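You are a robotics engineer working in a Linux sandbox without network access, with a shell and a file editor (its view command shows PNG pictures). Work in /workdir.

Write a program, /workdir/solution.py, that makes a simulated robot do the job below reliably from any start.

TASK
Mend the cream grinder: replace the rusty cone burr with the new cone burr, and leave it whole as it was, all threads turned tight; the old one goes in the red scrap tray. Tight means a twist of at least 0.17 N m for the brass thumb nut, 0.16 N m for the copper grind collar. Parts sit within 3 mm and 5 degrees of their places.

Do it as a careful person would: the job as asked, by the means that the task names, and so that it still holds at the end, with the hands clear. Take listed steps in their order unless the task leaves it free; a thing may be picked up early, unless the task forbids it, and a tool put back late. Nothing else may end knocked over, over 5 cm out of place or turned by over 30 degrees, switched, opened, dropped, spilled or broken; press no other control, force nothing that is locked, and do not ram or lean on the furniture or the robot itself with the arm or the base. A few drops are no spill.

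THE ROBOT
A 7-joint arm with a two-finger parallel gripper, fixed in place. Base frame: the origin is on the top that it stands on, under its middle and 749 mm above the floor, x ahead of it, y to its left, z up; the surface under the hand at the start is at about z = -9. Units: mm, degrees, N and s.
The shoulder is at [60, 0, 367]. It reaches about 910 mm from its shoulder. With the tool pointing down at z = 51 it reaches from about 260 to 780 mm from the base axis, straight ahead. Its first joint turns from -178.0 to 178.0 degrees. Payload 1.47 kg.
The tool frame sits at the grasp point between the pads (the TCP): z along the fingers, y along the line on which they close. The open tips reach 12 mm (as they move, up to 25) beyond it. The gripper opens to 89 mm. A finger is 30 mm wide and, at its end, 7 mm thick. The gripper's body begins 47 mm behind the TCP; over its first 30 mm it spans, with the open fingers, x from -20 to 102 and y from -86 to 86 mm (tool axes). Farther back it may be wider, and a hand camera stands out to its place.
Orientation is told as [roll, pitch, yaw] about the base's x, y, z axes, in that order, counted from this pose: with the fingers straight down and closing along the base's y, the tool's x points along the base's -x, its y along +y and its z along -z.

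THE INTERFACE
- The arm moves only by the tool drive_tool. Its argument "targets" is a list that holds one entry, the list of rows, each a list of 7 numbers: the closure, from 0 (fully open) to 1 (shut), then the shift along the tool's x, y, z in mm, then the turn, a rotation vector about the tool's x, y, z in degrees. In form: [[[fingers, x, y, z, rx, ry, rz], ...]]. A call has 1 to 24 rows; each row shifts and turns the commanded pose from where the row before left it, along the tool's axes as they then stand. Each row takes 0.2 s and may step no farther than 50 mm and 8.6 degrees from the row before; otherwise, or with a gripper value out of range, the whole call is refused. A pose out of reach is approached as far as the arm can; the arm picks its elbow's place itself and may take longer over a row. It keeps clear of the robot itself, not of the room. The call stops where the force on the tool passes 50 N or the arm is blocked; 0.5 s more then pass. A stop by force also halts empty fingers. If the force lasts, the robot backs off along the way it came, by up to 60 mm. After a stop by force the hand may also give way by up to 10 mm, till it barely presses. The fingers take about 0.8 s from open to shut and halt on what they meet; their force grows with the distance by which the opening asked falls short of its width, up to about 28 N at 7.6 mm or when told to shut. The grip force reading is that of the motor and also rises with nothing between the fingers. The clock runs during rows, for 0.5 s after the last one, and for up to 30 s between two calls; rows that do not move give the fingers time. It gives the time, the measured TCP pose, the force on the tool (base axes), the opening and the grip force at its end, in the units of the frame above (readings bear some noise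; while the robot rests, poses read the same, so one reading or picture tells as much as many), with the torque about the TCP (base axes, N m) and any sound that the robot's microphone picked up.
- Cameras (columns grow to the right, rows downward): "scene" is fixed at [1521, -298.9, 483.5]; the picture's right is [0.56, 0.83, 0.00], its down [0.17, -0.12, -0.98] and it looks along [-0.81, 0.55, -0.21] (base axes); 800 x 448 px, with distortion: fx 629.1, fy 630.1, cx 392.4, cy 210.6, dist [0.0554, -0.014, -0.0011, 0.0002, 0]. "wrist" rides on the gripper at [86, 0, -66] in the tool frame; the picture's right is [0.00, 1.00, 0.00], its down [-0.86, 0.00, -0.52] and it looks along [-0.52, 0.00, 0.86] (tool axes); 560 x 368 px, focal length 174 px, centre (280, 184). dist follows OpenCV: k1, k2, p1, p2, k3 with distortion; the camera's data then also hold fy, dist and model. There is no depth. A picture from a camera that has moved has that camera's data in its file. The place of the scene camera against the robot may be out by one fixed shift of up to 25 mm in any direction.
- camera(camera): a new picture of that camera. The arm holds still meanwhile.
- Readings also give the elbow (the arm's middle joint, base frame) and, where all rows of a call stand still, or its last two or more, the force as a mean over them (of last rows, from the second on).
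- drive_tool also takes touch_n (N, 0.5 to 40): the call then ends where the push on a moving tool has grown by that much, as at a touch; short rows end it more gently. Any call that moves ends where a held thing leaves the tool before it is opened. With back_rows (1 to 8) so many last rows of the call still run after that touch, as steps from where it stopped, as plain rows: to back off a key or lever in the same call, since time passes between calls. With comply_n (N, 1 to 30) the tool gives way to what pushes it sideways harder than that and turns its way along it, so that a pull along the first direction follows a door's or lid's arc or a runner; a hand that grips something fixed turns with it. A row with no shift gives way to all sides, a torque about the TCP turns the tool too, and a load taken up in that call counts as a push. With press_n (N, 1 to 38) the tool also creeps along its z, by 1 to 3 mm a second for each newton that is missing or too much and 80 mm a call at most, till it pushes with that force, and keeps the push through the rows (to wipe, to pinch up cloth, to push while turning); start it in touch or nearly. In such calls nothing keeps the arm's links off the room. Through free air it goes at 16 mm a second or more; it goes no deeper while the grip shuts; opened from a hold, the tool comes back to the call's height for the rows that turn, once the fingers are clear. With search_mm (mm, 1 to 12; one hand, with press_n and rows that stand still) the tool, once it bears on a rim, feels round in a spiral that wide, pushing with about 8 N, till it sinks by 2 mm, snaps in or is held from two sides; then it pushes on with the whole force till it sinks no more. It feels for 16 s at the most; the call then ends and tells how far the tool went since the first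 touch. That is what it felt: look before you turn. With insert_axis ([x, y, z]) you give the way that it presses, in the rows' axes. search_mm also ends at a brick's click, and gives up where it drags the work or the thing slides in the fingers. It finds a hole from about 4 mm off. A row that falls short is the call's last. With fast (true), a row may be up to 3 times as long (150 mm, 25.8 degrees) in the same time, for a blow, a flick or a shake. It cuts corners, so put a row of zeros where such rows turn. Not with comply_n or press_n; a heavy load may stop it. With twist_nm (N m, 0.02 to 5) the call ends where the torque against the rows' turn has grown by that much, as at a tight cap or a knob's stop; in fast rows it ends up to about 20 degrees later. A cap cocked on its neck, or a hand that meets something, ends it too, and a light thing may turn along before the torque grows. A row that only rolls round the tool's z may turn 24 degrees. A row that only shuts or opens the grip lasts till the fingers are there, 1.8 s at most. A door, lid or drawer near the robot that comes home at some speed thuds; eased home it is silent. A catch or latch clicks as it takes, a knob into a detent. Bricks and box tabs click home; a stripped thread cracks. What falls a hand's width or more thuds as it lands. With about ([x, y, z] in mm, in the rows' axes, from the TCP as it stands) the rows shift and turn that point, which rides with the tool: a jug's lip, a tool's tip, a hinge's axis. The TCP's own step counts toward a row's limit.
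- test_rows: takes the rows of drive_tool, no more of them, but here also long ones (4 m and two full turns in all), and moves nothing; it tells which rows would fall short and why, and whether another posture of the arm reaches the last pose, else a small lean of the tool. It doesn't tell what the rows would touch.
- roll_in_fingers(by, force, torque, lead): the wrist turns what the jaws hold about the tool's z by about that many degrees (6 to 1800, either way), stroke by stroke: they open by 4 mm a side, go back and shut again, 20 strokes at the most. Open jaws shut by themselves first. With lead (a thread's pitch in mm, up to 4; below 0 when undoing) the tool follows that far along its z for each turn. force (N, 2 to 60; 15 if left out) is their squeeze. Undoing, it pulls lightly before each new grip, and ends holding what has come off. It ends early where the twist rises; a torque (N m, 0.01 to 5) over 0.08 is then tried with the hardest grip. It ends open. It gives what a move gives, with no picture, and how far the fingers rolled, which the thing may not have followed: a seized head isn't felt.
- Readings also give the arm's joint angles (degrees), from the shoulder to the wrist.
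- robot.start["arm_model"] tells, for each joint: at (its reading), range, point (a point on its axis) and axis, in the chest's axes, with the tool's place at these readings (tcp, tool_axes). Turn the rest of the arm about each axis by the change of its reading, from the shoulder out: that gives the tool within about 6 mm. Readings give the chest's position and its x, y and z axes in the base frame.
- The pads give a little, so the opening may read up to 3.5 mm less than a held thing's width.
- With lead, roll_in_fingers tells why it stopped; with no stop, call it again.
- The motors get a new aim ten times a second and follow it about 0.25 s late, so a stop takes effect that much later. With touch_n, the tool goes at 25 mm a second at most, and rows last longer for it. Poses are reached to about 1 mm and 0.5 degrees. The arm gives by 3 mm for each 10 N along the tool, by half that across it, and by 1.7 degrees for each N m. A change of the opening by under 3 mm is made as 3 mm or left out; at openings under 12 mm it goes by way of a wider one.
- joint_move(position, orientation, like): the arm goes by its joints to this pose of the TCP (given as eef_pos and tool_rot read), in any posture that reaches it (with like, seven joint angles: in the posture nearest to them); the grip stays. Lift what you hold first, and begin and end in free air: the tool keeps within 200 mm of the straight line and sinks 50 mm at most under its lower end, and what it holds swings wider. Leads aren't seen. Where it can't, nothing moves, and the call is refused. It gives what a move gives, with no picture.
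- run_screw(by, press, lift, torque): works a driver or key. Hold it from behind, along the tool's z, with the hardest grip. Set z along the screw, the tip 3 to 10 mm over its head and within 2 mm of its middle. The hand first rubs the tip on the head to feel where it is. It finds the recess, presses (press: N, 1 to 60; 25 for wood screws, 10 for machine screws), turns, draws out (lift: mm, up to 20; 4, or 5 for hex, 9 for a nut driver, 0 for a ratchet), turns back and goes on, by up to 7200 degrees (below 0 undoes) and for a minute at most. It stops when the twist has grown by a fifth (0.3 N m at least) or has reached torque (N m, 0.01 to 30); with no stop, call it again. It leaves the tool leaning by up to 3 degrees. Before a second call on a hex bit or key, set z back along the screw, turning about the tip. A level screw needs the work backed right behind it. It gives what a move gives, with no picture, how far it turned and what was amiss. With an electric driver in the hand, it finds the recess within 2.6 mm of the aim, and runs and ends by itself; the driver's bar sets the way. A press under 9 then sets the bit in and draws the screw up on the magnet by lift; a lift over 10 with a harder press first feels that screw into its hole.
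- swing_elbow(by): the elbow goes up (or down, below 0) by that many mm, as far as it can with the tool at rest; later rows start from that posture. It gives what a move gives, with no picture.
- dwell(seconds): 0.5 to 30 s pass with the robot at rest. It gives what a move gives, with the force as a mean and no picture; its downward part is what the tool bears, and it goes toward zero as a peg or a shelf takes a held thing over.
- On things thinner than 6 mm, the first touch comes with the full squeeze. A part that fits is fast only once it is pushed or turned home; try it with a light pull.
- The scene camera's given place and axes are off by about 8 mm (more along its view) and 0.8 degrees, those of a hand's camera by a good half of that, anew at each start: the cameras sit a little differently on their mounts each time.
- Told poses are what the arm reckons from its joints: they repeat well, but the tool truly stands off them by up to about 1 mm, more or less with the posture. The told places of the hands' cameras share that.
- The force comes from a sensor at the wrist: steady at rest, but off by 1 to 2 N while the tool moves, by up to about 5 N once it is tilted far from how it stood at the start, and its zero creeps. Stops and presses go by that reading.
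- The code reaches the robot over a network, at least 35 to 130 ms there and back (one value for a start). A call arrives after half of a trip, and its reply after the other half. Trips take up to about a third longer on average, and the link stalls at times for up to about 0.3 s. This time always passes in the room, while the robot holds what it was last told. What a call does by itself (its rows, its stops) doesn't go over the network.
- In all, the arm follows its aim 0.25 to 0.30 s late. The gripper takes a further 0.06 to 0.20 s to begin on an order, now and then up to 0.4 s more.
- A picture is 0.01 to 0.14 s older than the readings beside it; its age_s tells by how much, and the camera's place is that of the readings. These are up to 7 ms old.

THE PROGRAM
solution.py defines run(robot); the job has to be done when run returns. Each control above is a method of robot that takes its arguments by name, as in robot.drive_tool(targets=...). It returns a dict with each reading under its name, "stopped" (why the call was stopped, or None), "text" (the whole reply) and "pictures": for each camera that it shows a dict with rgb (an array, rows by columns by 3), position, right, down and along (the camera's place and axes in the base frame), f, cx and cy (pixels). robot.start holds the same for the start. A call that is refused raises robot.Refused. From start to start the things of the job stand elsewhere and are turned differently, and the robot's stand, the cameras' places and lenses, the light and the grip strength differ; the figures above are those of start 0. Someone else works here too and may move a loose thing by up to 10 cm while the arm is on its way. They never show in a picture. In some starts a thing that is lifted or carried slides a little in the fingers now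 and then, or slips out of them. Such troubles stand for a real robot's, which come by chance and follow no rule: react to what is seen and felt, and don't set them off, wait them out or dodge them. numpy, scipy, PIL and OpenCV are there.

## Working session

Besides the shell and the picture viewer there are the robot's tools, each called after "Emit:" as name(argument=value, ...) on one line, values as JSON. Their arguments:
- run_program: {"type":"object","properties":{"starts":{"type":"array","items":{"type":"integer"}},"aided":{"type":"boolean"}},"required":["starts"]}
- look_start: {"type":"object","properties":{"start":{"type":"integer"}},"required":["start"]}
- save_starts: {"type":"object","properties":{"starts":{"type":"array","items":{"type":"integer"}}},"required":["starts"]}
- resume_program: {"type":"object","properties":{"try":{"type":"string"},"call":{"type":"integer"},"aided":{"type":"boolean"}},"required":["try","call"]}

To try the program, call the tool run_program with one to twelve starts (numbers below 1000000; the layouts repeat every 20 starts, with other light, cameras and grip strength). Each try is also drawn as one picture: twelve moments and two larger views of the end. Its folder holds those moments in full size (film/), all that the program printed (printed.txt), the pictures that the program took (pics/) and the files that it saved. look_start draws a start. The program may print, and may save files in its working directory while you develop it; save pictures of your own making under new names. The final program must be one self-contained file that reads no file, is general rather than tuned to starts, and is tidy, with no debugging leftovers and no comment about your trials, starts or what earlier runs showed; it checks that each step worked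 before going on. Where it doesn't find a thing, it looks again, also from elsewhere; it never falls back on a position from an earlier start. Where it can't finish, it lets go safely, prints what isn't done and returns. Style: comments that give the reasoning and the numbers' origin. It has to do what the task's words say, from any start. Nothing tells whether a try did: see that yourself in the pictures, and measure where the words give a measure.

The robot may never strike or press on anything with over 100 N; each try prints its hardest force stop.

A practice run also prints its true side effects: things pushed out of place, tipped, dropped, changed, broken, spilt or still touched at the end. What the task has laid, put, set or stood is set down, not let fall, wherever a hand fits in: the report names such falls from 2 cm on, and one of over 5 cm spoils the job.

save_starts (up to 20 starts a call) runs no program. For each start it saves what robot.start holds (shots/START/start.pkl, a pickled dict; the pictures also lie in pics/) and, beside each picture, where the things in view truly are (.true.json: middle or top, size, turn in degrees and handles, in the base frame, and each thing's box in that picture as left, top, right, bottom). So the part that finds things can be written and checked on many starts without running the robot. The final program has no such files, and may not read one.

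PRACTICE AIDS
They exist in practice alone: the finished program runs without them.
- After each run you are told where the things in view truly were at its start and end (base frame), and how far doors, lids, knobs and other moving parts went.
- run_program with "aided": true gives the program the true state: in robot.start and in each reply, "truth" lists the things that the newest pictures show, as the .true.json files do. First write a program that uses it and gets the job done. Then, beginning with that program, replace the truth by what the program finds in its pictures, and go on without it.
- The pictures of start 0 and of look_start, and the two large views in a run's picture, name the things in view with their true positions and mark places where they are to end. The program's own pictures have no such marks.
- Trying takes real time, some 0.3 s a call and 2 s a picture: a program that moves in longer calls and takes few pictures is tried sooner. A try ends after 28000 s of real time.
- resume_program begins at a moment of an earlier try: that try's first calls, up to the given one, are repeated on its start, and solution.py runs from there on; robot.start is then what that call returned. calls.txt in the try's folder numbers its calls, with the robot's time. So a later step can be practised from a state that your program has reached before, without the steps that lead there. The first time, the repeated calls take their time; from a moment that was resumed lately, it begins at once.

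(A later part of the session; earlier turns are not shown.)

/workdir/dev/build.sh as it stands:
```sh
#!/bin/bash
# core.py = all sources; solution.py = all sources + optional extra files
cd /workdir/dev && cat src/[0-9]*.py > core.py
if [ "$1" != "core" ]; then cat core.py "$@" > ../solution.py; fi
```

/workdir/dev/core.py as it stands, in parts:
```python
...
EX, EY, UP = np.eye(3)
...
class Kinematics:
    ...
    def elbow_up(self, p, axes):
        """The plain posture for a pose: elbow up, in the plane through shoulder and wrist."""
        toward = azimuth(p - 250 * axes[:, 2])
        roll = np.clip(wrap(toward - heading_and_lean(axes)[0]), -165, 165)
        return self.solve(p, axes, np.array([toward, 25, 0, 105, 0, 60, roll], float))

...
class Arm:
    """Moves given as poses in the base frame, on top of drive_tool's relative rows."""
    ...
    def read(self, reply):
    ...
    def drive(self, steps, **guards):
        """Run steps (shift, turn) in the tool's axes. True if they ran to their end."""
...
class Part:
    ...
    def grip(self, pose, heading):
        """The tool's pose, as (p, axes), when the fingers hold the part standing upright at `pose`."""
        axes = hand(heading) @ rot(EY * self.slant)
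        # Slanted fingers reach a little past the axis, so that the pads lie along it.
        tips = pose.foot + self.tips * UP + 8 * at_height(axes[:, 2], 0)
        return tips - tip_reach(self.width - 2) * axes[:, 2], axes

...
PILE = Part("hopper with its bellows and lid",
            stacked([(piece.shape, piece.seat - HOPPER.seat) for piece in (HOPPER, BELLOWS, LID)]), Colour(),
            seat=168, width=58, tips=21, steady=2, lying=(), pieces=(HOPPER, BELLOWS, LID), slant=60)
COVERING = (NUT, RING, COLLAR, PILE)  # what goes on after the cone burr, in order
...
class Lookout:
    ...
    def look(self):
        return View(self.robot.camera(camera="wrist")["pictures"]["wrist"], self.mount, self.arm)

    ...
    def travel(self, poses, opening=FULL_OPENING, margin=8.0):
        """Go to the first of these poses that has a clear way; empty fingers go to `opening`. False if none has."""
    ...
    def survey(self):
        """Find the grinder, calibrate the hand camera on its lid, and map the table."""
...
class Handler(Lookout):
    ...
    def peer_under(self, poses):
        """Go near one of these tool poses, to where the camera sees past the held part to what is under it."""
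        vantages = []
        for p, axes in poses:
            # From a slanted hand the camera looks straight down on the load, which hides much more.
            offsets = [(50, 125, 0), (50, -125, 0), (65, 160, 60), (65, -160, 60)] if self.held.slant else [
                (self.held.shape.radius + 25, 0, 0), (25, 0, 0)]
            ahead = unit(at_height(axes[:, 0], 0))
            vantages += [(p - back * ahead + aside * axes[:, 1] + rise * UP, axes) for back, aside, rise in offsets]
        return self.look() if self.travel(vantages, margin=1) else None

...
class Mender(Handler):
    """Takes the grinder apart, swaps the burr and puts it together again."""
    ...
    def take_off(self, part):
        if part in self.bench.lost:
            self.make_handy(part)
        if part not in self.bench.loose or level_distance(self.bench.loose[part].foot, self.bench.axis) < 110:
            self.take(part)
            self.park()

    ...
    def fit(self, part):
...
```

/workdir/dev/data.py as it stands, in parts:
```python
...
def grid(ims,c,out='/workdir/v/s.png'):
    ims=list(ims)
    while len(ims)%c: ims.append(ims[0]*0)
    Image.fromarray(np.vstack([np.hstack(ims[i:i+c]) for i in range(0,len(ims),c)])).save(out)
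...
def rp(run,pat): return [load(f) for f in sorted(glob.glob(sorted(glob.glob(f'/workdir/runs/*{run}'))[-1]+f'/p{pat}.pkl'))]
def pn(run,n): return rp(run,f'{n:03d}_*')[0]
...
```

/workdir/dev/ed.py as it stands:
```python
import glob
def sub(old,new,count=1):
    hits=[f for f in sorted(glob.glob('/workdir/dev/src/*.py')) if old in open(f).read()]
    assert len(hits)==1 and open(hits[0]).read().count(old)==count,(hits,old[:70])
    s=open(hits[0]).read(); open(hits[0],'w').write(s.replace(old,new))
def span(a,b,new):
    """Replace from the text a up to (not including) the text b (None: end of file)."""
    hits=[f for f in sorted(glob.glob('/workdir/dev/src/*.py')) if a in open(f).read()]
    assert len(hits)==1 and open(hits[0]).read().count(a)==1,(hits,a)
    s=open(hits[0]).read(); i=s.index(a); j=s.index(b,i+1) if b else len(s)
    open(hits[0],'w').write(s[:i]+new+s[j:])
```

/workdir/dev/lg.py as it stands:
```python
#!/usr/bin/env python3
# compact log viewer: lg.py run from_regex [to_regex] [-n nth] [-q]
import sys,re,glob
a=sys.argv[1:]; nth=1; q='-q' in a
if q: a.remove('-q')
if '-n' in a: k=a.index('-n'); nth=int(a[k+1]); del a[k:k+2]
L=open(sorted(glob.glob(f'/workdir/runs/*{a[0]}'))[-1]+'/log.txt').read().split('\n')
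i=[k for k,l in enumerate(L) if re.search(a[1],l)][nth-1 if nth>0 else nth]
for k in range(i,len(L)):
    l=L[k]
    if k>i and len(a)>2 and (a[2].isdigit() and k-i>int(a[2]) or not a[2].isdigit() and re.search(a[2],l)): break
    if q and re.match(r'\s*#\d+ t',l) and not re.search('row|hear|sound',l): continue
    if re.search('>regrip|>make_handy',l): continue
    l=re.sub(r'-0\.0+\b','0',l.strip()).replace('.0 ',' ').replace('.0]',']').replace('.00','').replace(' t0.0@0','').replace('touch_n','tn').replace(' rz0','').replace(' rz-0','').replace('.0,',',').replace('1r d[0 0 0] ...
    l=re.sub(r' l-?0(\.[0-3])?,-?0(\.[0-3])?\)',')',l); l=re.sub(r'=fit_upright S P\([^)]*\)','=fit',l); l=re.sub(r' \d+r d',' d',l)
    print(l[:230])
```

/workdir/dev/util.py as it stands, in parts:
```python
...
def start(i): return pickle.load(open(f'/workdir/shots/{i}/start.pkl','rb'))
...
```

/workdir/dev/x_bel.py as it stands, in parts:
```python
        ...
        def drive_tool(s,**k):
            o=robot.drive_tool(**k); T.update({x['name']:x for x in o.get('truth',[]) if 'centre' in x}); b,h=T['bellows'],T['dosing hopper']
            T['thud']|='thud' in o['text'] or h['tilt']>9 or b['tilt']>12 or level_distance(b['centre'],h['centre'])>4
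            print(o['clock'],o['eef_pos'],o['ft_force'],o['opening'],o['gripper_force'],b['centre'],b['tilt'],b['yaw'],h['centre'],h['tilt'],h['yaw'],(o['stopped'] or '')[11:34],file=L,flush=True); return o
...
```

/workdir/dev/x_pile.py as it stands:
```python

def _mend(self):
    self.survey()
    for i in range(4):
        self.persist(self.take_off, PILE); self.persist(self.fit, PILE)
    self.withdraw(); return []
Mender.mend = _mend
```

```bash
cd /workdir/dev; python3 lg.py 034_start3 '#61 ' '#106 ' | grep '^#' | cut -c1-170; python3 - <<'E'
from data import *
for run in ('034_start3','034_start6'):
  for P in rp(run,'*')[7:28]:
    T=P['truth']; print(P['n'],P['held'] and 'held',[(T[k]['centre'],T[k]['tilt'],T[k]['yaw']) for k in ('dosing hopper','bellows','bellows lid')])
ims=[]
for n in (14,16,19,21,23,24):
    P=pn('034_start3',n); ims.append(P['rgb'])
grid(ims,2)
E
```

```text
#61 t126 d[-83.2 0.7 48.9] tn=6 | [293.5 307.3 30.5] H(134.4 l42.9,42.0) F [0.1 0.1 -0.2] T0.02 o81.5
#62 t127 d[-3.9 0.6 3.2] tn=5 | [293.8 308.4 25.4] H(134.4 l42.9,42.0) F [0.2 0.2 -0.1] T0.05 o81.5
#63 t129 d[0 0 0] | [293.9 308.5 25.5] H(134.4 l42.9,42.0) F [0.2 0.2 0.1] T0.07 o57.1
#64 t130 d[21.7 0 -12.5] | [293.4 308.1 51] H(134.5 l42.8,42.1) F [0 0.3 -1.3] T0.03 o57.1  true[285, 316, 41] tilt0
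#65 t136 d[178.7 187.6 -103.7] | [426.9 440.2 257.1] H(134.4 l42.9,42.0) F [0.3 0.2 -1.2] T0.05 o57.1  true[419, 448, 247] tilt0
#66 t138 d[-26.9 112.7 -2.4] | [518.2 508.9 235.8] H(134.9 l42.5,42.4) F [0 0 -1.5] T-0.01 o57.1  true[510, 517, 226] tilt0
#67 pic 16 offer
#68 t140 d[25.1 -125 43.4] | [393.3 455.1 235.8] H(134.8 l42.6,42.3) F [0.2 0 -1.3] T0.03 o57.1  true[385, 463, 226] tilt0
#69 t142 d[-17.5 0 10.1] tn=4 | [394.2 455.7 215.6] H(135 l42.4,42.4) F [0.1 0.2 -1.4] T0.03 o57.1  true[386, 463, 206] tilt0
#70 t146 d[-26.6 0.3 15.8] tn=3 | [393.7 456.3 193.9] H(134.9 l42.6,42.4) F [0.1 -0.2 0.2] T0.03 o57.1 row 16: touch true[386, 464, 184] tilt0
#71 t148 d[0 0 0] | [393.7 456.3 193.9] H(134.9 l42.6,42.4) F [0.1 0 0.1] T0.02 o81.5
#72 t150 d[94.3 0 -54.5] | [393.5 455.8 302.7] H(134.9 l42.5,42.4) F [0.3 0.1 -0.2] T0.04 o81.5
#73 pic 17 fit
#74 t152 d[-6.7 0.1 3.5] | [394 456.2 295.3] H(134.9 l42.6,42.4) F [0.1 0 0] T0.02 o81.5
#75 pic 18 over_grinder
#76 t156 d[-83.6 0.1 48.3] tn=6 | [394.6 455 197.7] H(134.9 l42.6,42.4) F [0.2 0.1 -0.1] T0.03 o81.5
#77 t158 d[-3.7 0.6 3.6] tn=5 | [393.1 456.8 193.5] H(135 l42.5,42.5) F [0.2 0.2 -0.2] T0.04 o81.5
#78 t160 d[0 0 0] | [393 456.7 193.6] H(134.9 l42.6,42.4) F [0.2 0 -0.1] T0.03 o57.1
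#79 t162 d[36.2 0 -20.9] | [393.4 456.6 234.9] H(134.9 l42.5,42.4) F [0.4 0.1 -1.3] T0.04 o57.1  true[386, 464, 226] tilt0
#80 t167 d[-189 -301.3 12.2] | [239.1 185.1 65.1] H(134.8 l42.6,42.3) F [0.2 0.1 -1.4] T0.03 o56.8  true[232, 192, 54] tilt2
#81 pic 19 park
#82 t170 d[14.8 125.1 49.3] | [293.1 308.8 53.3] H(134.3 l43,41.9) F [0.2 0.3 -1.2] T0.05 o56.8  true[286, 315, 43] tilt2
#83 t172 d[-19.8 -0.1 11.5] tn=4 | [293.7 308.1 30.5] H(134.4 l43,42.0) F [0.1 0.2 -1.3] T0.03 o56.8  true[287, 315, 20] tilt2
#84 t174 d[-14.1 -0.1 9.5] tn=3 | [293.1 308.9 27] H(134.4 l43,42.0) F [0.1 0.3 0] T0.04 o56.8 row 5: touch true[286, 316, 17] tilt2
#85 t175 d[0 0 0] | [293.1 308.9 27] H(134.4 l43,42.0) F [0.2 0.2 -0.2] T0.04 o88.8
#86 t176 d[30.3 0 -17.5] | [292.9 308.3 61.8] H(134.3 l43,42.0) F [0.3 0 -0.2] T0.02 o88.8
#87 t178 d[55.9 0.5 -33.7] | [293.8 308.1 127.4] H(134.8 l42.5,42.0) F [0.4 0.2 -0.2] T0.06 o81.8
#88 pic 20 take_loose
#89 t183 d[-83.7 0 48.1] tn=6 | [294.9 307.9 30.6] H(134.7 l42.6,42.0) F [0.3 0 -0.1] T0.03 o81.8
#90 t184 d[-4 -0.5 3] tn=5 | [294.9 307.8 26.2] H(134.7 l42.6,42.0) F [0.5 0.1 0] T0.05 o81.8
#91 t186 d[0 0 0] | [294.8 307.7 26.2] H(134.7 l42.7,42.0) F [0.4 0.1 0.2] T0.04 o56.8
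#92 t188 d[21.6 0 -12.5] | [293.8 307.4 51.1] H(134.8 l42.5,42.0) F [0.4 0.2 -1.4] T0.06 o56.8  true[286, 315, 41] tilt0
#93 t193 d[179 188.3 -104.3] | [427.5 439.7 258.6] H(134.8 l42.5,42.0) F [0.4 0 -1.4] T0.03 o56.8  true[420, 447, 248] tilt0
#94 t196 d[-26.9 113 -2.3] | [518.8 508.7 236.1] H(134.8 l42.5,42.0) F [0.5 0 -1.3] T0.04 o56.8  true[511, 516, 225] tilt0
#95 pic 21 offer
#96 t198 d[25.1 -125.2 43.3] | [394.9 455.1 236.3] H(135.2 l42.3,42.2) F [0.4 -0.1 -1.5] T0.03 o56.8  true[387, 463, 226] tilt0
#97 t200 d[-17.3 0 10] tn=4 | [394.7 455.3 215.4] H(135.3 l42.2,42.4) F [0.3 0.1 -1.2] T0.03 o56.8  true[387, 463, 205] tilt0
#98 t203 d[-26.6 0.3 15.8] tn=3 | [393.5 456.3 200.1] H(135.3 l42.2,42.5) F [-1.1 1.3 0.4] T0.05 o56.8 row 13: touch true[386, 464, 190] tilt0
#99 pic 22 insert
#100 t204 d[0 0 0] press_n=5 insert_axis=(-0.87, 0, 0.50) | [393.3 456.3 197.3] H(135.2 l42.3,42.4) F [-1.8 1.5 0.2] T0.04 o56.8  true[386, 464, 187] tilt0
#101 t206 d[-32.7 0.6 17.8] tn=3 | [393.4 456.1 194.4] H(135.3 l42.4,42.6) F [-1.2 1.9 0.4] T0.06 o56.8 row 4: touch true[386, 464, 184] tilt0
#102 pic 23 insert
#103 t208 d[0 0 0] | [394.9 455.2 195.2] H(135.2 l42.4,42.5) F [0.2 0.3 -0.1] T0.05 o82.5
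#104 t210 d[93.9 0 -54.2] | [394.3 455.3 303.2] H(135.2 l42.4,42.5) F [0.4 0.2 -0.3] T0.05 o82.5
#105 pic 24 fit
8 None [([385.0, 464.0, 184.0], 0, 22.0), ([385.0, 464.0, 220.0], 0, 22.0), ([385.0, 464.0, 248.0], 0, 22.0)]
9 held [([231.0, 192.0, 55.0], 1, 16.0), ([231.0, 192.0, 91.0], 1, 17.0), ([231.0, 193.0, 119.0], 1, 17.0)]
10 None [([286.0, 316.0, 16.0], 0, 16.0), ([286.0, 316.0, 51.0], 0, 17.0), ([286.0, 316.0, 80.0], 0, 17.0)]
11 held [([509.0, 518.0, 225.0], 0, 16.0), ([509.0, 518.0, 261.0], 0, 17.0), ([509.0, 518.0, 289.0], 0, 17.0)]
12 None [([386.0, 464.0, 184.0], 0, 16.0), ([386.0, 464.0, 220.0], 0, 17.0), ([386.0, 464.0, 248.0], 0, 17.0)]
13 None [([386.0, 464.0, 184.0], 0, 16.0), ([386.0, 464.0, 220.0], 0, 17.0), ([386.0, 464.0, 248.0], 0, 17.0)]
14 held [([231.0, 193.0, 56.0], 0, 16.0), ([231.0, 193.0, 92.0], 0, 17.0), ([231.0, 193.0, 120.0], 0, 17.0)]
15 None [([285.0, 316.0, 16.0], 0, 15.0), ([285.0, 316.0, 51.0], 0, 16.0), ([285.0, 316.0, 80.0], 0, 16.0)]
16 held [([510.0, 517.0, 226.0], 0, 15.0), ([510.0, 517.0, 262.0], 0, 16.0), ([510.0, 517.0, 290.0], 0, 16.0)]
17 None [([386.0, 464.0, 184.0], 0, 15.0), ([385.0, 464.0, 220.0], 0, 16.0), ([385.0, 464.0, 248.0], 0, 16.0)]
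18 None [([386.0, 464.0, 184.0], 0, 15.0), ([385.0, 464.0, 220.0], 0, 16.0), ([385.0, 464.0, 248.0], 0, 16.0)]
19 held [([232.0, 192.0, 55.0], 2, 12.0), ([230.0, 193.0, 90.0], 3, 14.0), ([229.0, 194.0, 119.0], 3, 15.0)]
20 None [([287.0, 315.0, 16.0], 0, 11.0), ([286.0, 315.0, 51.0], 0, 14.0), ([285.0, 316.0, 80.0], 0, 14.0)]
21 held [([511.0, 516.0, 225.0], 0, 12.0), ([511.0, 517.0, 265.0], 10, 8.0), ([515.0, 521.0, 293.0], 10, 7.0)]
22 held [([386.0, 464.0, 190.0], 0, 13.0), ([386.0, 464.0, 230.0], 10, 8.0), ([389.0, 469.0, 258.0], 10, 8.0)]
23 held [([386.0, 464.0, 184.0], 0, 13.0), ([386.0, 464.0, 224.0], 10, 8.0), ([389.0, 469.0, 252.0], 10, 8.0)]
24 None [([386.0, 464.0, 184.0], 0, 13.0), ([386.0, 464.0, 224.0], 10, 8.0), ([389.0, 469.0, 252.0], 10, 8.0)]
25 None [([386.0, 464.0, 184.0], 0, 13.0), ([386.0, 464.0, 224.0], 10, 8.0), ([389.0, 469.0, 252.0], 10, 8.0)]
26 None [([386.0, 464.0, 184.0], 0, 13.0), ([386.0, 464.0, 224.0], 10, 8.0), ([389.0, 469.0, 252.0], 10, 8.0)]
27 None [([386.0, 464.0, 184.0], 0, 13.0), ([386.0, 464.0, 224.0], 10, 8.0), ([389.0, 469.0, 252.0], 10, 8.0)]
28 None [([386.0, 464.0, 184.0], 0, 13.0), ([386.0, 464.0, 224.0], 10, 8.0), ([389.0, 469.0, 252.0], 10, 8.0)]
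8 None [([231.0, 404.0, 182.0], 0, -144.0), ([231.0, 404.0, 218.0], 0, -144.0), ([231.0, 404.0, 246.0], 0, -144.0)]
9 held [([402.0, 377.0, 53.0], 0, -125.0), ([402.0, 377.0, 89.0], 0, -125.0), ([402.0, 377.0, 117.0], 0, -125.0)]
10 None [([323.0, 269.0, 14.0], 0, -125.0), ([323.0, 269.0, 49.0], 0, -125.0), ([323.0, 269.0, 78.0], 0, -125.0)]
11 held [([341.0, 482.0, 225.0], 0, -143.0), ([341.0, 481.0, 260.0], 0, -143.0), ([341.0, 481.0, 289.0], 0, -143.0)]
12 None [([231.0, 405.0, 182.0], 0, -143.0), ([231.0, 405.0, 218.0], 0, -143.0), ([231.0, 405.0, 246.0], 0, -143.0)]
13 None [([231.0, 405.0, 182.0], 0, -143.0), ([231.0, 405.0, 218.0], 0, -143.0), ([231.0, 405.0, 246.0], 0, -143.0)]
14 held [([402.0, 378.0, 54.0], 0, -124.0), ([402.0, 378.0, 89.0], 0, -124.0), ([402.0, 378.0, 118.0], 0, -124.0)]
15 None [([323.0, 268.0, 14.0], 0, -124.0), ([323.0, 268.0, 49.0], 0, -124.0), ([323.0, 268.0, 78.0], 0, -124.0)]
16 held [([341.0, 483.0, 224.0], 0, -143.0), ([341.0, 483.0, 259.0], 0, -143.0), ([342.0, 483.0, 288.0], 0, -143.0)]
17 None [([231.0, 405.0, 182.0], 0, -143.0), ([231.0, 405.0, 218.0], 0, -143.0), ([231.0, 405.0, 246.0], 0, -143.0)]
18 None [([231.0, 405.0, 182.0], 0, -143.0), ([231.0, 405.0, 218.0], 0, -143.0), ([231.0, 405.0, 246.0], 0, -143.0)]
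19 held [([403.0, 378.0, 53.0], 0, -124.0), ([403.0, 378.0, 89.0], 0, -124.0), ([403.0, 378.0, 117.0], 0, -124.0)]
20 None [([323.0, 268.0, 14.0], 0, -124.0), ([323.0, 268.0, 49.0], 0, -124.0), ([323.0, 269.0, 78.0], 0, -124.0)]
21 held [([342.0, 482.0, 223.0], 0, -142.0), ([342.0, 482.0, 259.0], 0, -142.0), ([342.0, 482.0, 287.0], 0, -143.0)]
22 None [([231.0, 404.0, 182.0], 0, -142.0), ([231.0, 404.0, 218.0], 0, -142.0), ([231.0, 405.0, 246.0], 0, -142.0)]
23 None [([231.0, 404.0, 182.0], 0, -142.0), ([231.0, 404.0, 218.0], 0, -142.0), ([231.0, 405.0, 246.0], 0, -142.0)]
24 held [([402.0, 377.0, 54.0], 0, -124.0), ([402.0, 377.0, 89.0], 0, -123.0), ([402.0, 378.0, 118.0], 0, -124.0)]
25 None [([322.0, 269.0, 14.0], 0, -124.0), ([322.0, 269.0, 49.0], 0, -123.0), ([322.0, 269.0, 78.0], 0, -124.0)]
26 held [([340.0, 483.0, 224.0], 0, -142.0), ([340.0, 483.0, 259.0], 0, -142.0), ([341.0, 483.0, 288.0], 0, -142.0)]
27 held [([231.0, 405.0, 188.0], 0, -142.0), ([231.0, 405.0, 223.0], 0, -142.0), ([231.0, 405.0, 252.0], 0, -142.0)]
28 held [([230.0, 405.0, 183.0], 0, -142.0), ([230.0, 405.0, 218.0], 0, -142.0), ([231.0, 405.0, 247.0], 0, -142.0)]
```

View /workdir/v/s.png

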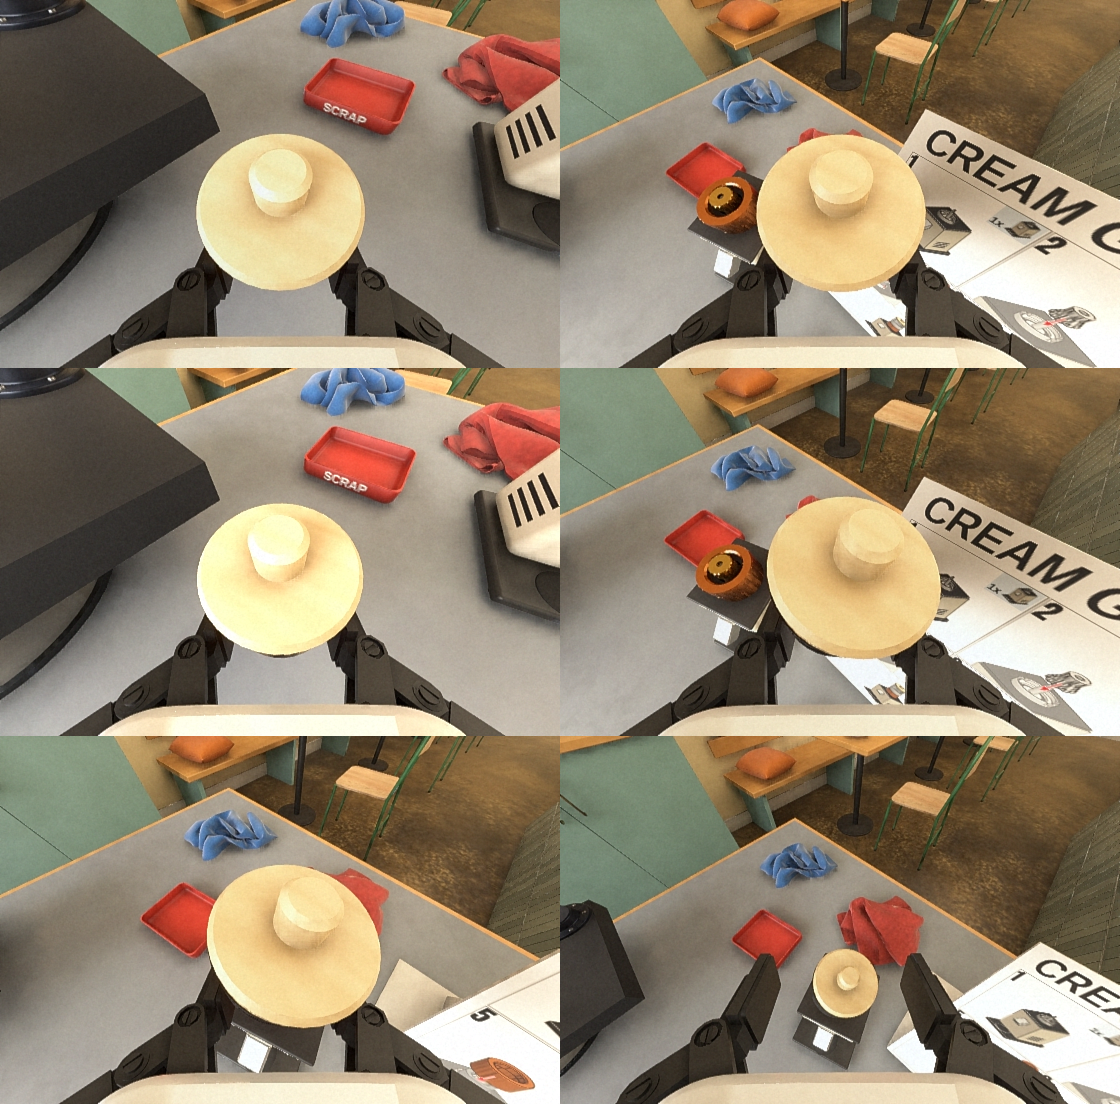

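```bash
cd /workdir/dev; python3 - <<'E'
from ed import *
sub("self.tips * UP + 8 * at_height","self.tips * UP + 6 * at_height")
sub("seat=168, width=58, tips=21, steady=2","seat=168, width=58, tips=16.5, steady=2")
sub('''            vantages += [(p - back * ahead + aside * axes[:, 1] + rise * UP, axes) for back, aside, rise in offsets]
''','''            nearer = axes[:, 1] * np.copysign(1, (self.arm.aim - p) @ axes[:, 1])
            vantages += [(p - back * ahead + aside * nearer + rise * UP, axes) for back, aside, rise in offsets]
''')
sub('''            offsets = [(50, 125, 0), (50, -125, 0), (65, 160, 60), (65, -160, 60)] if self.held.slant else [
                (self.held.shape.radius + 25, 0, 0), (25, 0, 0)]
''','''            offsets = ([(50, 130, 0), (50, -130, 0), (65, 170, 60), (65, -170, 60)] if self.held.slant
                       else [(self.held.shape.radius + 25, 0, 0), (25, 0, 0)])
''')
sub("self.travel(vantages, margin=1)","self.travel(vantages)")
open('x_pile.py','w').write('''
def _mend(self):
    self.survey()
    try:
        for i in range(8):
            self.take_off(PILE); self.fit(PILE)
    except Trouble as e:
        print(i, e); self.arm.drive([np.zeros(6)]*5); self.look(); self.robot.camera(camera='scene'); print(self.arm.p, self.arm.opening, [(k, v['centre'], v['tilt']) for k, v in _S['truth'].items() if k in ('bellows','bellows lid','dosing hopper')])
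    return []
Mender.mend = _mend
''')
E
./build.sh trace.py x_pile.py
```

```text
(no output)
```

Emit:
run_program(starts=[18,14,7,12,4,16], aided=true)

```text
start 18: the program ran to its end; ended at 944 s after 386 calls; force stops 0; side effects: none; picture: runs/035_start18/film.png
truly, at the start (base frame, mm): cream grinder middle [433.0, -281.0, 87.0], turned -44.0 degrees; new cone burr middle [685.0, -333.0, 23.0], turned -142.0 degrees; dosing hopper middle [446.0, -267.0, 187.0], turned -44.0 degrees; bellows middle [446.0, -267.0, 222.0], turned -44.0 degrees; bellows lid middle [446.0, -267.0, 251.0], turned -44.0 degrees; copper grind collar middle [446.0, -267.0, 156.0], turned -44.0 degrees; red scrap tray top [433.0, 20.0, 0.0], turned -26.0 degrees
truly, at the end (base frame, mm): cream grinder middle [430.0, -281.0, 87.0], turned -45.0 degrees; new cone burr middle [685.0, -333.0, 23.0], turned -141.0 degrees; dosing hopper middle [607.0, -417.0, 23.0], turned 31.0 degrees; bellows middle [522.0, -428.0, 17.0], turned -152.0 degrees; bellows lid middle [522.0, -428.0, 46.0], turned -153.0 degrees; brass thumb nut middle [443.0, -267.0, 175.0], turned -45.0 degrees; copper grind collar middle [443.0, -267.0, 156.0], turned -45.0 degrees; red scrap tray top [433.0, 20.0, 0.0], turned -26.0 degrees
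7 a move was refused (it found no way there; nothing moved)
[-221.7  262.8  376.3] 89.0 [('dosing hopper', [607.0, -417.0, 23.0], 52), ('bellows', [522.0, -428.0, 17.0], 0), ('bellows lid', [522.0, -428.0, 46.0], 0)]
The grinder is mended.

start 14: the program ran to its end; ended at 170 s after 78 calls; force stops 0; side effects: burr hopper is still touched; picture: runs/035_start14/film.png
truly, at the start (base frame, mm): cream grinder middle [481.0, 149.0, 83.0], turned -103.0 degrees; new cone burr middle [400.0, -175.0, 4.0], turned -4.0 degrees; dosing hopper middle [500.0, 144.0, 182.0], turned -103.0 degrees; bellows middle [500.0, 144.0, 218.0], turned -103.0 degrees; bellows lid middle [500.0, 144.0, 246.0], turned -103.0 degrees; copper grind collar middle [500.0, 144.0, 152.0], turned -103.0 degrees; red scrap tray top [709.0, 229.0, -4.0], turned -124.0 degrees
truly, at the end (base frame, mm): cream grinder middle [486.0, 141.0, 83.0], turned -105.0 degrees; new cone burr middle [400.0, -175.0, 4.0], turned -4.0 degrees; dosing hopper middle [468.0, 282.0, 200.0], turned -25.0 degrees; bellows middle [468.0, 282.0, 236.0], turned -25.0 degrees; bellows lid middle [468.0, 282.0, 264.0], turned -25.0 degrees; brass thumb nut middle [504.0, 136.0, 170.0], turned -105.0 degrees; copper grind collar middle [504.0, 136.0, 152.0], turned -93.0 degrees; red scrap tray middle [709.0, 229.0, 4.0], turned -124.0 degrees; spare part card middle [387.0, -100.0, 4.0], turned -159.0 degrees
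1 the arm was stopped on its way
[477.5 271.4 204.4] 58.0 [('dosing hopper', [468.0, 282.0, 200.0], 1), ('bellows', [468.0, 282.0, 236.0], 1), ('bellows lid', [468.0, 282.0, 264.0], 1)]
The grinder is mended.

start 7: the program ran to its end; ended at 167 s after 91 calls; force stops 0; side effects: none; picture: runs/035_start7/film.png
truly, at the start (base frame, mm): cream grinder middle [561.0, 200.0, 89.0], turned -42.0 degrees; new cone burr middle [802.0, 180.0, 25.0], turned -147.0 degrees; dosing hopper middle [574.0, 214.0, 189.0], turned -42.0 degrees; bellows middle [574.0, 214.0, 224.0], turned -42.0 degrees; bellows lid middle [574.0, 214.0, 253.0], turned -42.0 degrees; copper grind collar middle [574.0, 214.0, 158.0], turned -42.0 degrees; red scrap tray top [340.0, 355.0, 2.0], turned 1.0 degrees
truly, at the end (base frame, mm): cream grinder middle [555.0, 193.0, 89.0], turned -43.0 degrees; new cone burr middle [802.0, 180.0, 25.0], turned -147.0 degrees; dosing hopper middle [671.0, 69.0, 20.0], turned -124.0 degrees; bellows middle [672.0, 70.0, 56.0], turned -123.0 degrees; bellows lid middle [672.0, 70.0, 84.0], turned -123.0 degrees; brass thumb nut middle [568.0, 207.0, 176.0], turned -43.0 degrees; copper grind collar middle [568.0, 207.0, 158.0], turned -43.0 degrees; spare part card middle [767.0, 219.0, 10.0], turned -12.0 degrees; grinder leaflet middle [887.0, 377.0, 131.0], turned -9.0 degrees; red scrap tray middle [340.0, 355.0, 10.0], turned 1.0 degrees
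truly, parts that move: brown cake box right front ear turns from 90 (shut) to 0 (open) degrees: -0 at the start, -0 to -0 on the way, -0 at the end
1 the hopper with its bellows and lid does not go into its place
[667.9  59.3  65.9] 88.8 [('dosing hopper', [671.0, 69.0, 20.0], 0), ('bellows', [672.0, 70.0, 56.0], 0), ('bellows lid', [672.0, 70.0, 84.0], 0)]
The grinder is mended.

start 12: the program ran to its end; ended at 404 s after 213 calls; force stops 0; side effects: none; picture: runs/035_start12/film.png
truly, at the start (base frame, mm): cream grinder middle [430.0, 261.0, 88.0], turned -10.0 degrees; new cone burr middle [611.0, 287.0, 9.0], turned -76.0 degrees; dosing hopper middle [433.0, 279.0, 188.0], turned -10.0 degrees; bellows middle [433.0, 279.0, 223.0], turned -10.0 degrees; bellows lid middle [433.0, 279.0, 252.0], turned -10.0 degrees; copper grind collar middle [433.0, 279.0, 157.0], turned -10.0 degrees; red scrap tray top [247.0, 402.0, 1.0], turned -1.0 degrees; red scrap tray middle [247.0, 402.0, 10.0], turned -1.0 degrees
truly, at the end (base frame, mm): cream grinder middle [433.0, 252.0, 88.0], turned -14.0 degrees; new cone burr middle [611.0, 287.0, 9.0], turned -76.0 degrees; ring burr middle [438.0, 271.0, 152.0], turned -14.0 degrees; dosing hopper middle [586.0, 220.0, 20.0], turned -139.0 degrees; bellows middle [586.0, 219.0, 55.0], turned -137.0 degrees; bellows lid middle [585.0, 219.0, 84.0], turned -138.0 degrees; brass thumb nut middle [438.0, 271.0, 176.0], turned -14.0 degrees; copper grind collar middle [438.0, 271.0, 157.0], turned -14.0 degrees; rusty cone burr middle [438.0, 271.0, 154.0], turned -14.0 degrees; spare part card middle [693.0, 339.0, 9.0], turned -7.0 degrees; grinder leaflet middle [849.0, 505.0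, 130.0], turned -2.0 degrees; red scrap tray middle [247.0, 402.0, 10.0], turned -1.0 degrees; red t-shirt middle [458.0, 635.0, 19.0], its own corners (two of the hem, then the upper outer ends) [[477.0, 583.0, 0.0], [453.0, 639.0, -1.0], [523.0, 662.0, -2.0], [340.0, 602.0, -1.0]], the middle of its top edge [427.0, 683.0, -1.0], 22% lying open
truly, parts that move: brown cake box right side turns from 90 (shut) to 0 (open) degrees: 0 at the start, 0 to 0 on the way, 0 at the end
5 the hopper with its bellows and lid slipped out of the fingers
[590.9 244.5 159.7] 0.0 [('dosing hopper', [586.0, 220.0, 20.0], 0), ('bellows', [586.0, 219.0, 55.0], 0), ('bellows lid', [585.0, 219.0, 84.0], 0)]
The grinder is mended.

start 4: the program ran to its end; ended at 109 s after 60 calls; force stops 0; side effects: none; picture: runs/035_start4/film.png
truly, at the start (base frame, mm): cream grinder middle [483.0, 195.0, 85.0], turned -38.0 degrees; new cone burr middle [710.0, 272.0, 21.0], turned -136.0 degrees; dosing hopper middle [495.0, 210.0, 184.0], turned -38.0 degrees; bellows middle [495.0, 210.0, 220.0], turned -38.0 degrees; bellows lid middle [495.0, 210.0, 248.0], turned -38.0 degrees; copper grind collar middle [495.0, 210.0, 154.0], turned -38.0 degrees; red scrap tray top [271.0, 275.0, -2.0], turned -10.0 degrees
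truly, at the end (base frame, mm): cream grinder middle [483.0, 193.0, 85.0], turned -39.0 degrees; new cone burr middle [710.0, 272.0, 21.0], turned -136.0 degrees; dosing hopper middle [624.0, 103.0, 16.0], turned -97.0 degrees; bellows middle [624.0, 104.0, 52.0], turned -96.0 degrees; bellows lid middle [625.0, 103.0, 80.0], turned -93.0 degrees; brass thumb nut middle [495.0, 207.0, 172.0], turned -39.0 degrees; copper grind collar middle [495.0, 207.0, 154.0], turned -39.0 degrees; spare part card middle [711.0, 233.0, 6.0], turned -8.0 degrees; red scrap tray middle [271.0, 275.0, 6.0], turned -10.0 degrees; grinder leaflet middle [841.0, 445.0, 126.0], turned -16.0 degrees
0 the hopper with its bellows and lid does not go into its place
[618.9  90.2  56. ] 88.7 [('dosing hopper', [624.0, 103.0, 16.0], 0), ('bellows', [624.0, 104.0, 52.0], 0), ('bellows lid', [625.0, 103.0, 80.0], 0)]
The grinder is mended.

start 16: the program ran to its end; ended at 62 s after 35 calls; force stops 0; side effects: burr collar is still touched; burr hopper is still touched; picture: runs/035_start16/film.png
truly, at the start (base frame, mm): cream grinder middle [213.0, 432.0, 87.0], turned -97.0 degrees; new cone burr middle [307.0, 267.0, 23.0], turned 39.0 degrees; dosing hopper middle [232.0, 430.0, 186.0], turned -97.0 degrees; bellows middle [232.0, 430.0, 222.0], turned -97.0 degrees; bellows lid middle [232.0, 430.0, 250.0], turned -97.0 degrees; copper grind collar middle [232.0, 430.0, 156.0], turned -97.0 degrees; red scrap tray top [179.0, 718.0, 0.0], turned -89.0 degrees; grinder leaflet middle [538.0, 157.0, 128.0], turned -69.0 degrees; spare part card middle [289.0, 249.0, 8.0], turned -72.0 degrees
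truly, at the end (base frame, mm): cream grinder middle [213.0, 431.0, 87.0], turned -98.0 degrees; new cone burr middle [307.0, 267.0, 23.0], turned 39.0 degrees; dosing hopper middle [141.0, 479.0, 171.0], turned -71.0 degrees; bellows middle [141.0, 479.0, 206.0], turned -71.0 degrees; bellows lid middle [141.0, 479.0, 235.0], turned -71.0 degrees; red scrap tray top [179.0, 718.0, 0.0], turned -89.0 degrees; red scrap tray middle [179.0, 718.0, 8.0], turned -89.0 degrees; spare part card middle [289.0, 249.0, 8.0], turned -72.0 degrees; red t-shirt middle [532.0, 509.0, 17.0], its own corners (two of the hem, then the upper outer ends) [[485.0, 481.0, -1.0], [536.0, 516.0, -3.0], [571.0, 451.0, -3.0], [477.0, 619.0, -3.0]], the middle of its top edge [574.0, 549.0, -3.0], 22% lying open
0 the arm was stopped on its way
[154.7 477.6 174.7] 57.6 [('dosing hopper', [141.0, 479.0, 171.0], 0), ('bellows', [141.0, 479.0, 206.0], 0), ('bellows lid', [141.0, 479.0, 235.0], 0)]
The grinder is mended.
```

```bash
cd /workdir/dev; python3 lg.py 035_start16 '>grip' 16 | cut -c1-200; echo; python3 lg.py 035_start4 '>offer' 22 | cut -c1-210; echo;  python3 lg.py 035_start14 '>offer' 8 -n 2 | cut -c1-200
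```

```text
>grip pile P([231.1 429.8 163.4])
#27 t51 d[-87.3 -0.2 50.7] tn=6 | [244 422.3 194.9] H(148.4 l31.5,50.9) F [-0.1 -0.6 1] T-0.10 o81.6    q[156, -64, -107, 125, -3, 46, -102]
#28 t52 d[-3.7 -0.4 3.5] tn=5 | [242.5 422.5 190] H(148.4 l31.5,50.9) F [-0.2 -0.4 1.2] T-0.08 o81.6    q[156, -64, -108, 125, -3, 46, -102]
#29 t54 d[0 0 0] | [242.9 422.6 190.1] H(148.3 l31.6,50.8) F [0.1 -0.2 1.3] T-0.06 o57.9    q[156, -64, -108, 125, -3, 46, -102]
=shut_on P([-16.2 0 25.1] t120.2@0) None 27.70
#30 t56 d[36.2 0 -20.9] | [242.8 422.6 232.2] H(148.4 l31.4,50.8) F [0 -0.4 -0.3] T-0.08 o57.6  true[231, 430, 228] tilt0  q[153, -61, -102, 126, 0, 48, -99]
>park
#31 t59 d[38.3 115.8 299] rz-36 | [153.6 478 228.7] H(174.1 l6.4,59.5) F [-0.1 0.4 0.7] T0.07 o57.6  out of reach, approached as far as the arm can: row 7 (row 7: joint 1 at its end (1 is at the shoul
#32 t60 d[-46.8 0 27] | [154.7 477.6 174.6] H(174.2 l6.3,59.4) F [1.1 1.3 1.4] T0.20 o57.6  true[141, 479, 171] tilt0  q[175, -100, -93, 104, -42, 75, -82]
!!park Trouble('the arm was stopped on its way')
#33 t62 d[0 0 0] | [154.7 477.6 174.7] H(174.2 l6.3,59.5) F [1.6 1.4 1.2] T0.20 o57.6  true[141, 479, 171] tilt0  q[175, -100, -93, 104, -42, 75, -82]
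#34 pic 12 _mend
#35 pic 13 _mend


>offer pile
#37 t73 d[198.1 13.2 -25.4] rz-7 | [638.2 181.4 229.3] H(105.5 l57.8,16.2) F [1.3 -1 -2] T0.12 o56.8  true[635, 195, 225] tilt0
#38 pic 11 offer
=sight_held P([-16.2 0 25.4] t120.0@-0) 1.50 (0.36, [1 0.5 -1.5])
=fit_upright -> (P([495.3 206.6 135.6]), 0.47)
=sight_grinder True [495.3 206.6 -6.4] 322.25
#39 t75 d[24.4 -130.8 42.4] | [498.6 193.7 229.5] H(105.5 l57.8,16.0) F [0.9 -1.1 -2.2] T0.07 o56.8  true[495, 207, 225] tilt0
#40 t77 d[-15.2 0 8.8] tn=4 | [498.9 193.7 212] H(105.5 l57.8,16.0) F [1.2 -1 -1.8] T0.12 o56.8  true[495, 207, 207] tilt0
#41 t80 d[-27 0.1 15] tn=3 | [498.8 193.8 193.8] H(105.4 l57.8,16.1) F [0.8 -1.1 -0.5] T0.15 o56.8 row 14: touch true[495, 207, 189] tilt0
#42 pic 12 insert
=sight_held P([-17.5 0 26.1] t120.0@-0) 0 (0.36, [0.5 0.5 0])
>coax pile 0
#43 t82 d[0 0 0] press_n=5 insert_axis=(-0.87, 0, 0.50) | [498.7 193.9 193.3] H(105.4 l57.8,16.4) F [-0.3 -1.5 3.1] T0.14 o56.8  true[495, 207, 189] tilt0
#44 t82 d[-32.7 0.2 17.9] tn=3 | [498.5 193.7 193.4] H(105.5 l57.8,16.2) F [0.3 -1.2 0.4] T0.13 o56.8 row 2: touch true[495, 207, 189] tilt0
#45 pic 13 insert
=sight_held P([-17.5 0 26.1] t120.0@-0) 0.25 (0.39, [0.5 0.5 -0.2])
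>coax pile 1
#46 t88 d[0 0 0] press_n=7 search_mm=3 insert_axis=(-0.87, 0, 0.50) | [497.8 193 192.9] H(105.5 l58.6,15.4) F [0.1 -1 4.5] T0.17 o56.8 row 3: it sank and bears again, or is held from two sides the tool went sin
#47 t89 d[-32.4 -0.5 18.3] tn=3 | [497.9 193.1 192.9] H(105.6 l58.6,15.5) F [1.4 -0.5 -0.6] T0.16 o56.8 row 3: touch true[495, 206, 189] tilt1
#48 pic 14 insert
=sight_held P([-17.5 0 26.1] t120.0@-0) 0 (0.38, [1 0.5 0])
#49 t91 d[33.9 0.5 -19.1] | [497.9 192.8 232.3] H(105.5 l58.5,15.5) F [1.4 -1.2 -2.2] T0.12 o56.8  true[495, 206, 228] tilt1
>park
Traceback (most recent call last):
  File "/workdir/dev/lg.py", line 8, in <module>
    i=[k for k,l in enumerate(L) if re.search(a[1],l)][nth-1 if nth>0 else nth]
      ~~~~~~~~~~~~~~~~~~~~~~~~~~~~~~~~~~~~~~~~~~~~~~~~^^^^^^^^^^^^^^^^^^^^^^^^^
IndexError: list index out of range
```

```bash
cd /workdir/dev; python3 lg.py 035_start4 '>grip' 16 | cut -c1-200; echo;  python3 lg.py 035_start14 '>offer' 45 | grep -v pic | cut -c1-200; python3 lg.py 035_start16 '>find_panels' '>grip' | cut -c1-200
```

```text
>grip pile P([495.2 209.1 161.6])
#20 t39 d[-87.5 0 50.7] tn=6 | [499 195.5 193.9] H(105.8 l57.7,16.2) F [1.2 -0.9 -0.6] T0.12 o81.5
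#21 t40 d[-4.2 0 2.8] tn=5 | [499.2 195.6 188.5] H(105.8 l57.7,16.2) F [1.3 -1 -0.5] T0.13 o81.5
#22 t42 d[0 0 0] | [498.9 195.4 188.7] H(105.8 l57.7,16.2) F [0.8 -1.2 -0.4] T0.09 o58.0
=shut_on P([-16.2 0 25.6] t120.1@0) None 27.30
#23 t44 d[36.1 0 -20.9] | [499.1 195.9 230.9] H(105.8 l57.7,16.2) F [1.2 -1.2 -2.1] T0.12 o56.8  true[495, 210, 222] tilt9
>park
#24 t49 d[-218.9 245.7 -76] rz17 | [739.1 18.6 78.9] H(71.8 l57,-19.0) F [1.9 0.1 -3] T0.25 o56.8  true[743, 32, 66] tilt10
#25 t50 d[-16.3 0 9.4] | [739.5 19 59.8] H(71.9 l57,-18.9) F [2 -0.3 -3.7] T0.28 o56.8  true[744, 32, 47] tilt10
#26 pic 9 park
>set_down [631.1 107.5 20.5] H(71.9 l57,-18.7)
#27 t54 d[14.9 -130.2 49.2] | [630.6 107 48.5] H(71.8 l56.9,-18.6) F [1.7 -0.1 -3] T0.22 o56.8  true[635, 120, 36] tilt10
#28 t55 d[-19.8 0.1 11.7] tn=4 | [631.6 107.4 31.3] H(72 l57.3,-18.8) F [2.5 -0.6 -2.2] T0.28 o56.8 row 5: touch true[636, 121, 19] tilt9
#29 t57 d[0 0 0] | [631.5 107.5 31.3] H(72 l57.3,-18.8) F [2.1 -0.3 -2.2] T0.29 o88.7
#30 t58 d[30.3 0 -17.5] | [631 107.1 66.6] H(71.9 l57.3,-18.9) F [2.3 -0.3 -2.3] T0.30 o88.7
>fit pile

>offer pile
#53 t116 d[231.8 119.3 32.7] rz15 | [355 139 227.7] H(-62.1 l-53.1,-28.1) F [0 1.3 -2.3] T-0.05 o57.6  true[362, 126, 223] tilt0
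=sight_held P([-16 0 25.6] t119.9@0) 0.50 (0.44, [0.5 -0.5 -0.5])
=fit_upright -> (P([500.1 144 133.9]), 0.48)
=sight_grinder True [500.2 144 -8.1] 256.83
#55 t118 d[24.9 -130.1 43.1] | [493.6 156.5 227.5] H(-61.9 l-53,-28.1) F [-0.2 1 -2.6] T-0.04 o57.6  true[501, 144, 223] tilt0
#56 t119 d[-17.1 0 9.9] tn=4 | [493.8 156.1 207.8] H(-62 l-53,-28.2) F [-0.1 0.7 -2.2] T-0.02 o57.6  true[501, 144, 204] tilt0
#57 t122 d[-27 0.1 15] tn=3 | [492.8 156.5 191] H(-61.8 l-52.9,-28.2) F [-0.7 1 -1.6] T-0.05 o57.6 row 13: touch true[500, 144, 187] tilt0
=sight_held P([-16 0 25.6] t119.9@0) 1 (0.40, [1 0 -1])
>coax pile 0
#59 t124 d[0 0 0] press_n=5 insert_axis=(-0.87, 0, 0.50) | [493.1 156.6 190.7] H(-62 l-53.5,-27.9) F [-3.2 0.1 2.9] T-0.12 o57.6  true[500, 144, 186] tilt0
#60 t125 d[-32.3 -0.2 18.6] tn=3 | [492.9 156.6 190.6] H(-62 l-53.4,-28.1) F [-0.6 0.9 -1.2] T-0.04 o57.6 row 2: touch true[500, 144, 186] tilt0
=sight_held P([-16 0 25.6] t119.9@0) 1 (0.41, [0.5 -0.5 -1])
>coax pile 1
#62 t142 d[0 0 0] press_n=7 search_mm=3 insert_axis=(-0.87, 0, 0.50) | [492.3 157.6 187] H(-61.2 l-53.2,-28.3) F [-0.6 0.8 3.8] T0.16 o58  the tool went since the first touch: [-0.8, 1.3, -3.3] true[4
#63 t143 d[-31.7 -0.4 19.5] tn=3 | [492.4 157.6 187] H(-61.6 l-53.4,-27.9) F [0.1 1.3 -1] T-0.04 o58 row 2: touch true[499, 145, 183] tilt1
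=sight_held P([-16 0 25.6] t119.9@0) 0.50 (0.40, [0.5 0 -0.5])
#65 t145 d[0 0 0] | [492.1 158.9 187.1] H(-61.6 l-53.4,-27.9) F [0.1 0.9 -1.1] T-0.06 o82.3
#66 t147 d[98.6 0 -56.9] | [492.9 159.5 300.8] H(-61.6 l-53.3,-27.8) F [-0.4 0.9 -1.3] T0.01 o82.3
=fit_upright -> (P([499.1 145.8 133.9]), 0.62)
=sight_grinder True [499.1 145.8 -8.1] 256.33
=sits_right True 0.68 [0.5 -0.9 2] 0.84
>take_off pile
>over_grinder pile
#68 t153 d[-6.1 19.8 4.5] rz-80 | [501.4 131.9 293.4] H(97.9 l59.2,8.9) F [-0.3 -0.7 0.9] T-0.04 o82.3
=fit_upright -> (P([499.7 145.2 133.9]), 0.52)
=sight_grinder True [499.4 145.5 -8.1] 257.33
>grip pile P([499.4 145.5 159.9])
#70 t158 d[-87.6 0.4 50.3] tn=6 | [500.7 131.3 191.7] H(97.9 l59.2,8.9) F [-0.1 -1.1 0.9] T-0.02 o82.3
#71 t160 d[-4.1 0.8 2.9] tn=5 | [501.6 132 186.7] H(97.9 l59.2,8.9) F [0.1 -0.9 1.1] T0.01 o82.3
#72 t162 d[0 0 0] | [501.8 131.9 186.5] H(97.8 l59.3,8.8) F [0.2 -0.8 1.1] T-0.02 o58.0
=shut_on P([-16.4 0 25.2] t120.1@-0) None 27.60
#73 t164 d[36.6 -0.1 -21.2] | [502.1 131.2 232.5] H(97.9 l59.8,9.0) F [0.3 -0.4 -0.8] T0.02 o58  true[500, 145, 228] tilt0
>park
#74 t167 d[22.4 124.2 278.6] rz-35 | [477.2 272.6 222.2] H(133.1 l43.5,41.1) F [0.1 -0.6 -0.4] T-0.02 o58  out of reach, approached as far as the arm can: row 10 (row 10: joint 5, 6 at its end (1 is a
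#75 t168 d[-49.3 5.1 22.6] | [477.4 271.3 204.2] H(132.6 l43.7,40.8) F [0 -1 -0.1] T-0.08 o58  out of reach, approached as far as the arm can: row 2 (row 2: joint 5, 6 at its end (1 is at the shoulder
!!park Trouble('the arm was stopped on its way')
#76 t170 d[0 0 0] | [477.5 271.4 204.4] H(132.6 l43.7,40.8) F [0.1 -0.9 -0.1] T-0.05 o58  true[468, 282, 200] tilt1
>find_panels
=survey [3.4 2.1 4.6 0 0.2 -0.2] [231.1 429.7 -4.6] 262.50 (tray, [178.4 711.7 -4.6], 90.83) (card, [287.7 248.4 -4.6], 109.17) (leaflet, [447.1 123.7 -4.6], 290.83)
>take_off pile
>over_grinder pile
#24 t44 d[4.1 6.9 -30.1] rz-149 | [241.5 423.3 325.3] H(119 l44.6,24.5) F [0.4 -1.3 -0.7] T-0.11 o81.6    q[129, -43, -74, 145, 10, 25, -75]
#25 t46 d[-25.9 0.6 12.7] rz-17 | [243.5 422.8 296.7] H(148.4 l31.5,50.9) F [-0.2 -0.4 1.3] T-0.09 o81.6    q[149, -57, -94, 124, 2, 54, -95]
#26 pic 11 over_grinder
=fit_upright -> (P([231.1 429.9 137.5]), 0.54)
=sight_grinder True [231.1 429.8 -4.6] 263
```

```bash
cd /workdir/dev; cat > x_el.py <<'E'

def run(robot):
    arm=Arm(robot); print(arm.q, arm.p, robot.start['elbow'])
    for by in (400, 400):
        o=robot.swing_elbow(by=by); arm.read(o); print(arm.q, arm.p, o['elbow'], o['clock'], o['stopped'], o['text'].split('\n')[0][:200], arm.opening)
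    print(arm.chain.elbow_up(arm.p, arm.axes))
    print(robot.test_rows(targets=[[[1,0,0,600,0,0,0]]])['text'][:600])
    print(robot.drive_tool(targets=[[[1,30,0,-30,0,0,0]]*20])['text'][:500])
E
./build.sh x_el.py
```

```text
(no output)
```

Emit:
resume_program(try="035_start16", call=30)

```text
start 16: the program ran to its end; ended at 62 s after 4 calls; force stops 0; side effects: burr hopper is still touched; picture: runs/036_start16/film.png
truly, at the start (base frame, mm): cream grinder middle [213.0, 432.0, 87.0], turned -97.0 degrees; new cone burr middle [307.0, 267.0, 23.0], turned 39.0 degrees; dosing hopper middle [232.0, 430.0, 186.0], turned -97.0 degrees; bellows middle [232.0, 430.0, 222.0], turned -97.0 degrees; bellows lid middle [232.0, 430.0, 250.0], turned -97.0 degrees; copper grind collar middle [232.0, 430.0, 156.0], turned -97.0 degrees; red scrap tray top [179.0, 718.0, 0.0], turned -89.0 degrees; grinder leaflet middle [538.0, 157.0, 128.0], turned -69.0 degrees; spare part card middle [289.0, 249.0, 8.0], turned -72.0 degrees
truly, at the end (base frame, mm): cream grinder middle [213.0, 431.0, 87.0], turned -98.0 degrees; new cone burr middle [307.0, 267.0, 23.0], turned 39.0 degrees; bellows lid middle [337.0, 364.0, 756.0], turned -97.0 degrees; brass thumb nut middle [232.0, 429.0, 174.0], turned -98.0 degrees; copper grind collar middle [232.0, 429.0, 156.0], turned -98.0 degrees; red scrap tray top [179.0, 718.0, 0.0], turned -89.0 degrees
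[ 153.7  -61.2 -102.9  126.1   -0.7   48.9  -99.9] [242.7 422.5 232.4] [317.9, -70.2, 497.9]
[ 174.5  -29.9 -127.5  123.4   40.7   60.6 -130.1] [242.6 422.6 232.1] [237.0, 25.0, 605.0] 57.5 None clock: 57.5 57.6
[ 174.4  -29.9 -127.4  123.4   40.6   60.5 -130. ] [242.5 422.6 232. ] [237.0, 25.0, 605.0] 58.5 None clock: 58.5 57.6
[  26.04443549   20.41972203   17.57557115  121.84957949   54.67714315
   71.90156353 -139.15285449]
would fall short: row 1 (row 1: joint 1, 2 at its end (1 is at the shoulder); short by 341.0 mm and 0.0 degrees; another posture of the arm reaches the last pose)
clock: 61.7
eef_pos: [347.7, 356.6, 695.7]
tool_rot: [0.0, 59.8, -31.6]
ft_force: [-0.2, -0.2, -0.2]
torque: [-0.07, -0.08, -0.07]
opening: 57.6
gripper_force: 26.3
joint angles: [176.0, -42.3, -98.2, 39.4, 18.6, 117.0, -68.5]
elbow: [265.9, 38.1, 579.0]
out of reach, approached as far as the arm can: row 12 (row 12: joint 1 at its end (1 is at the shoulder); short by 29.0 mm and 0.0 degrees)
joints allow a turn about the tool's z of: [240.0, -110.0]
chest position: [0.0, 0.2, 367.0]
chest axes:
```

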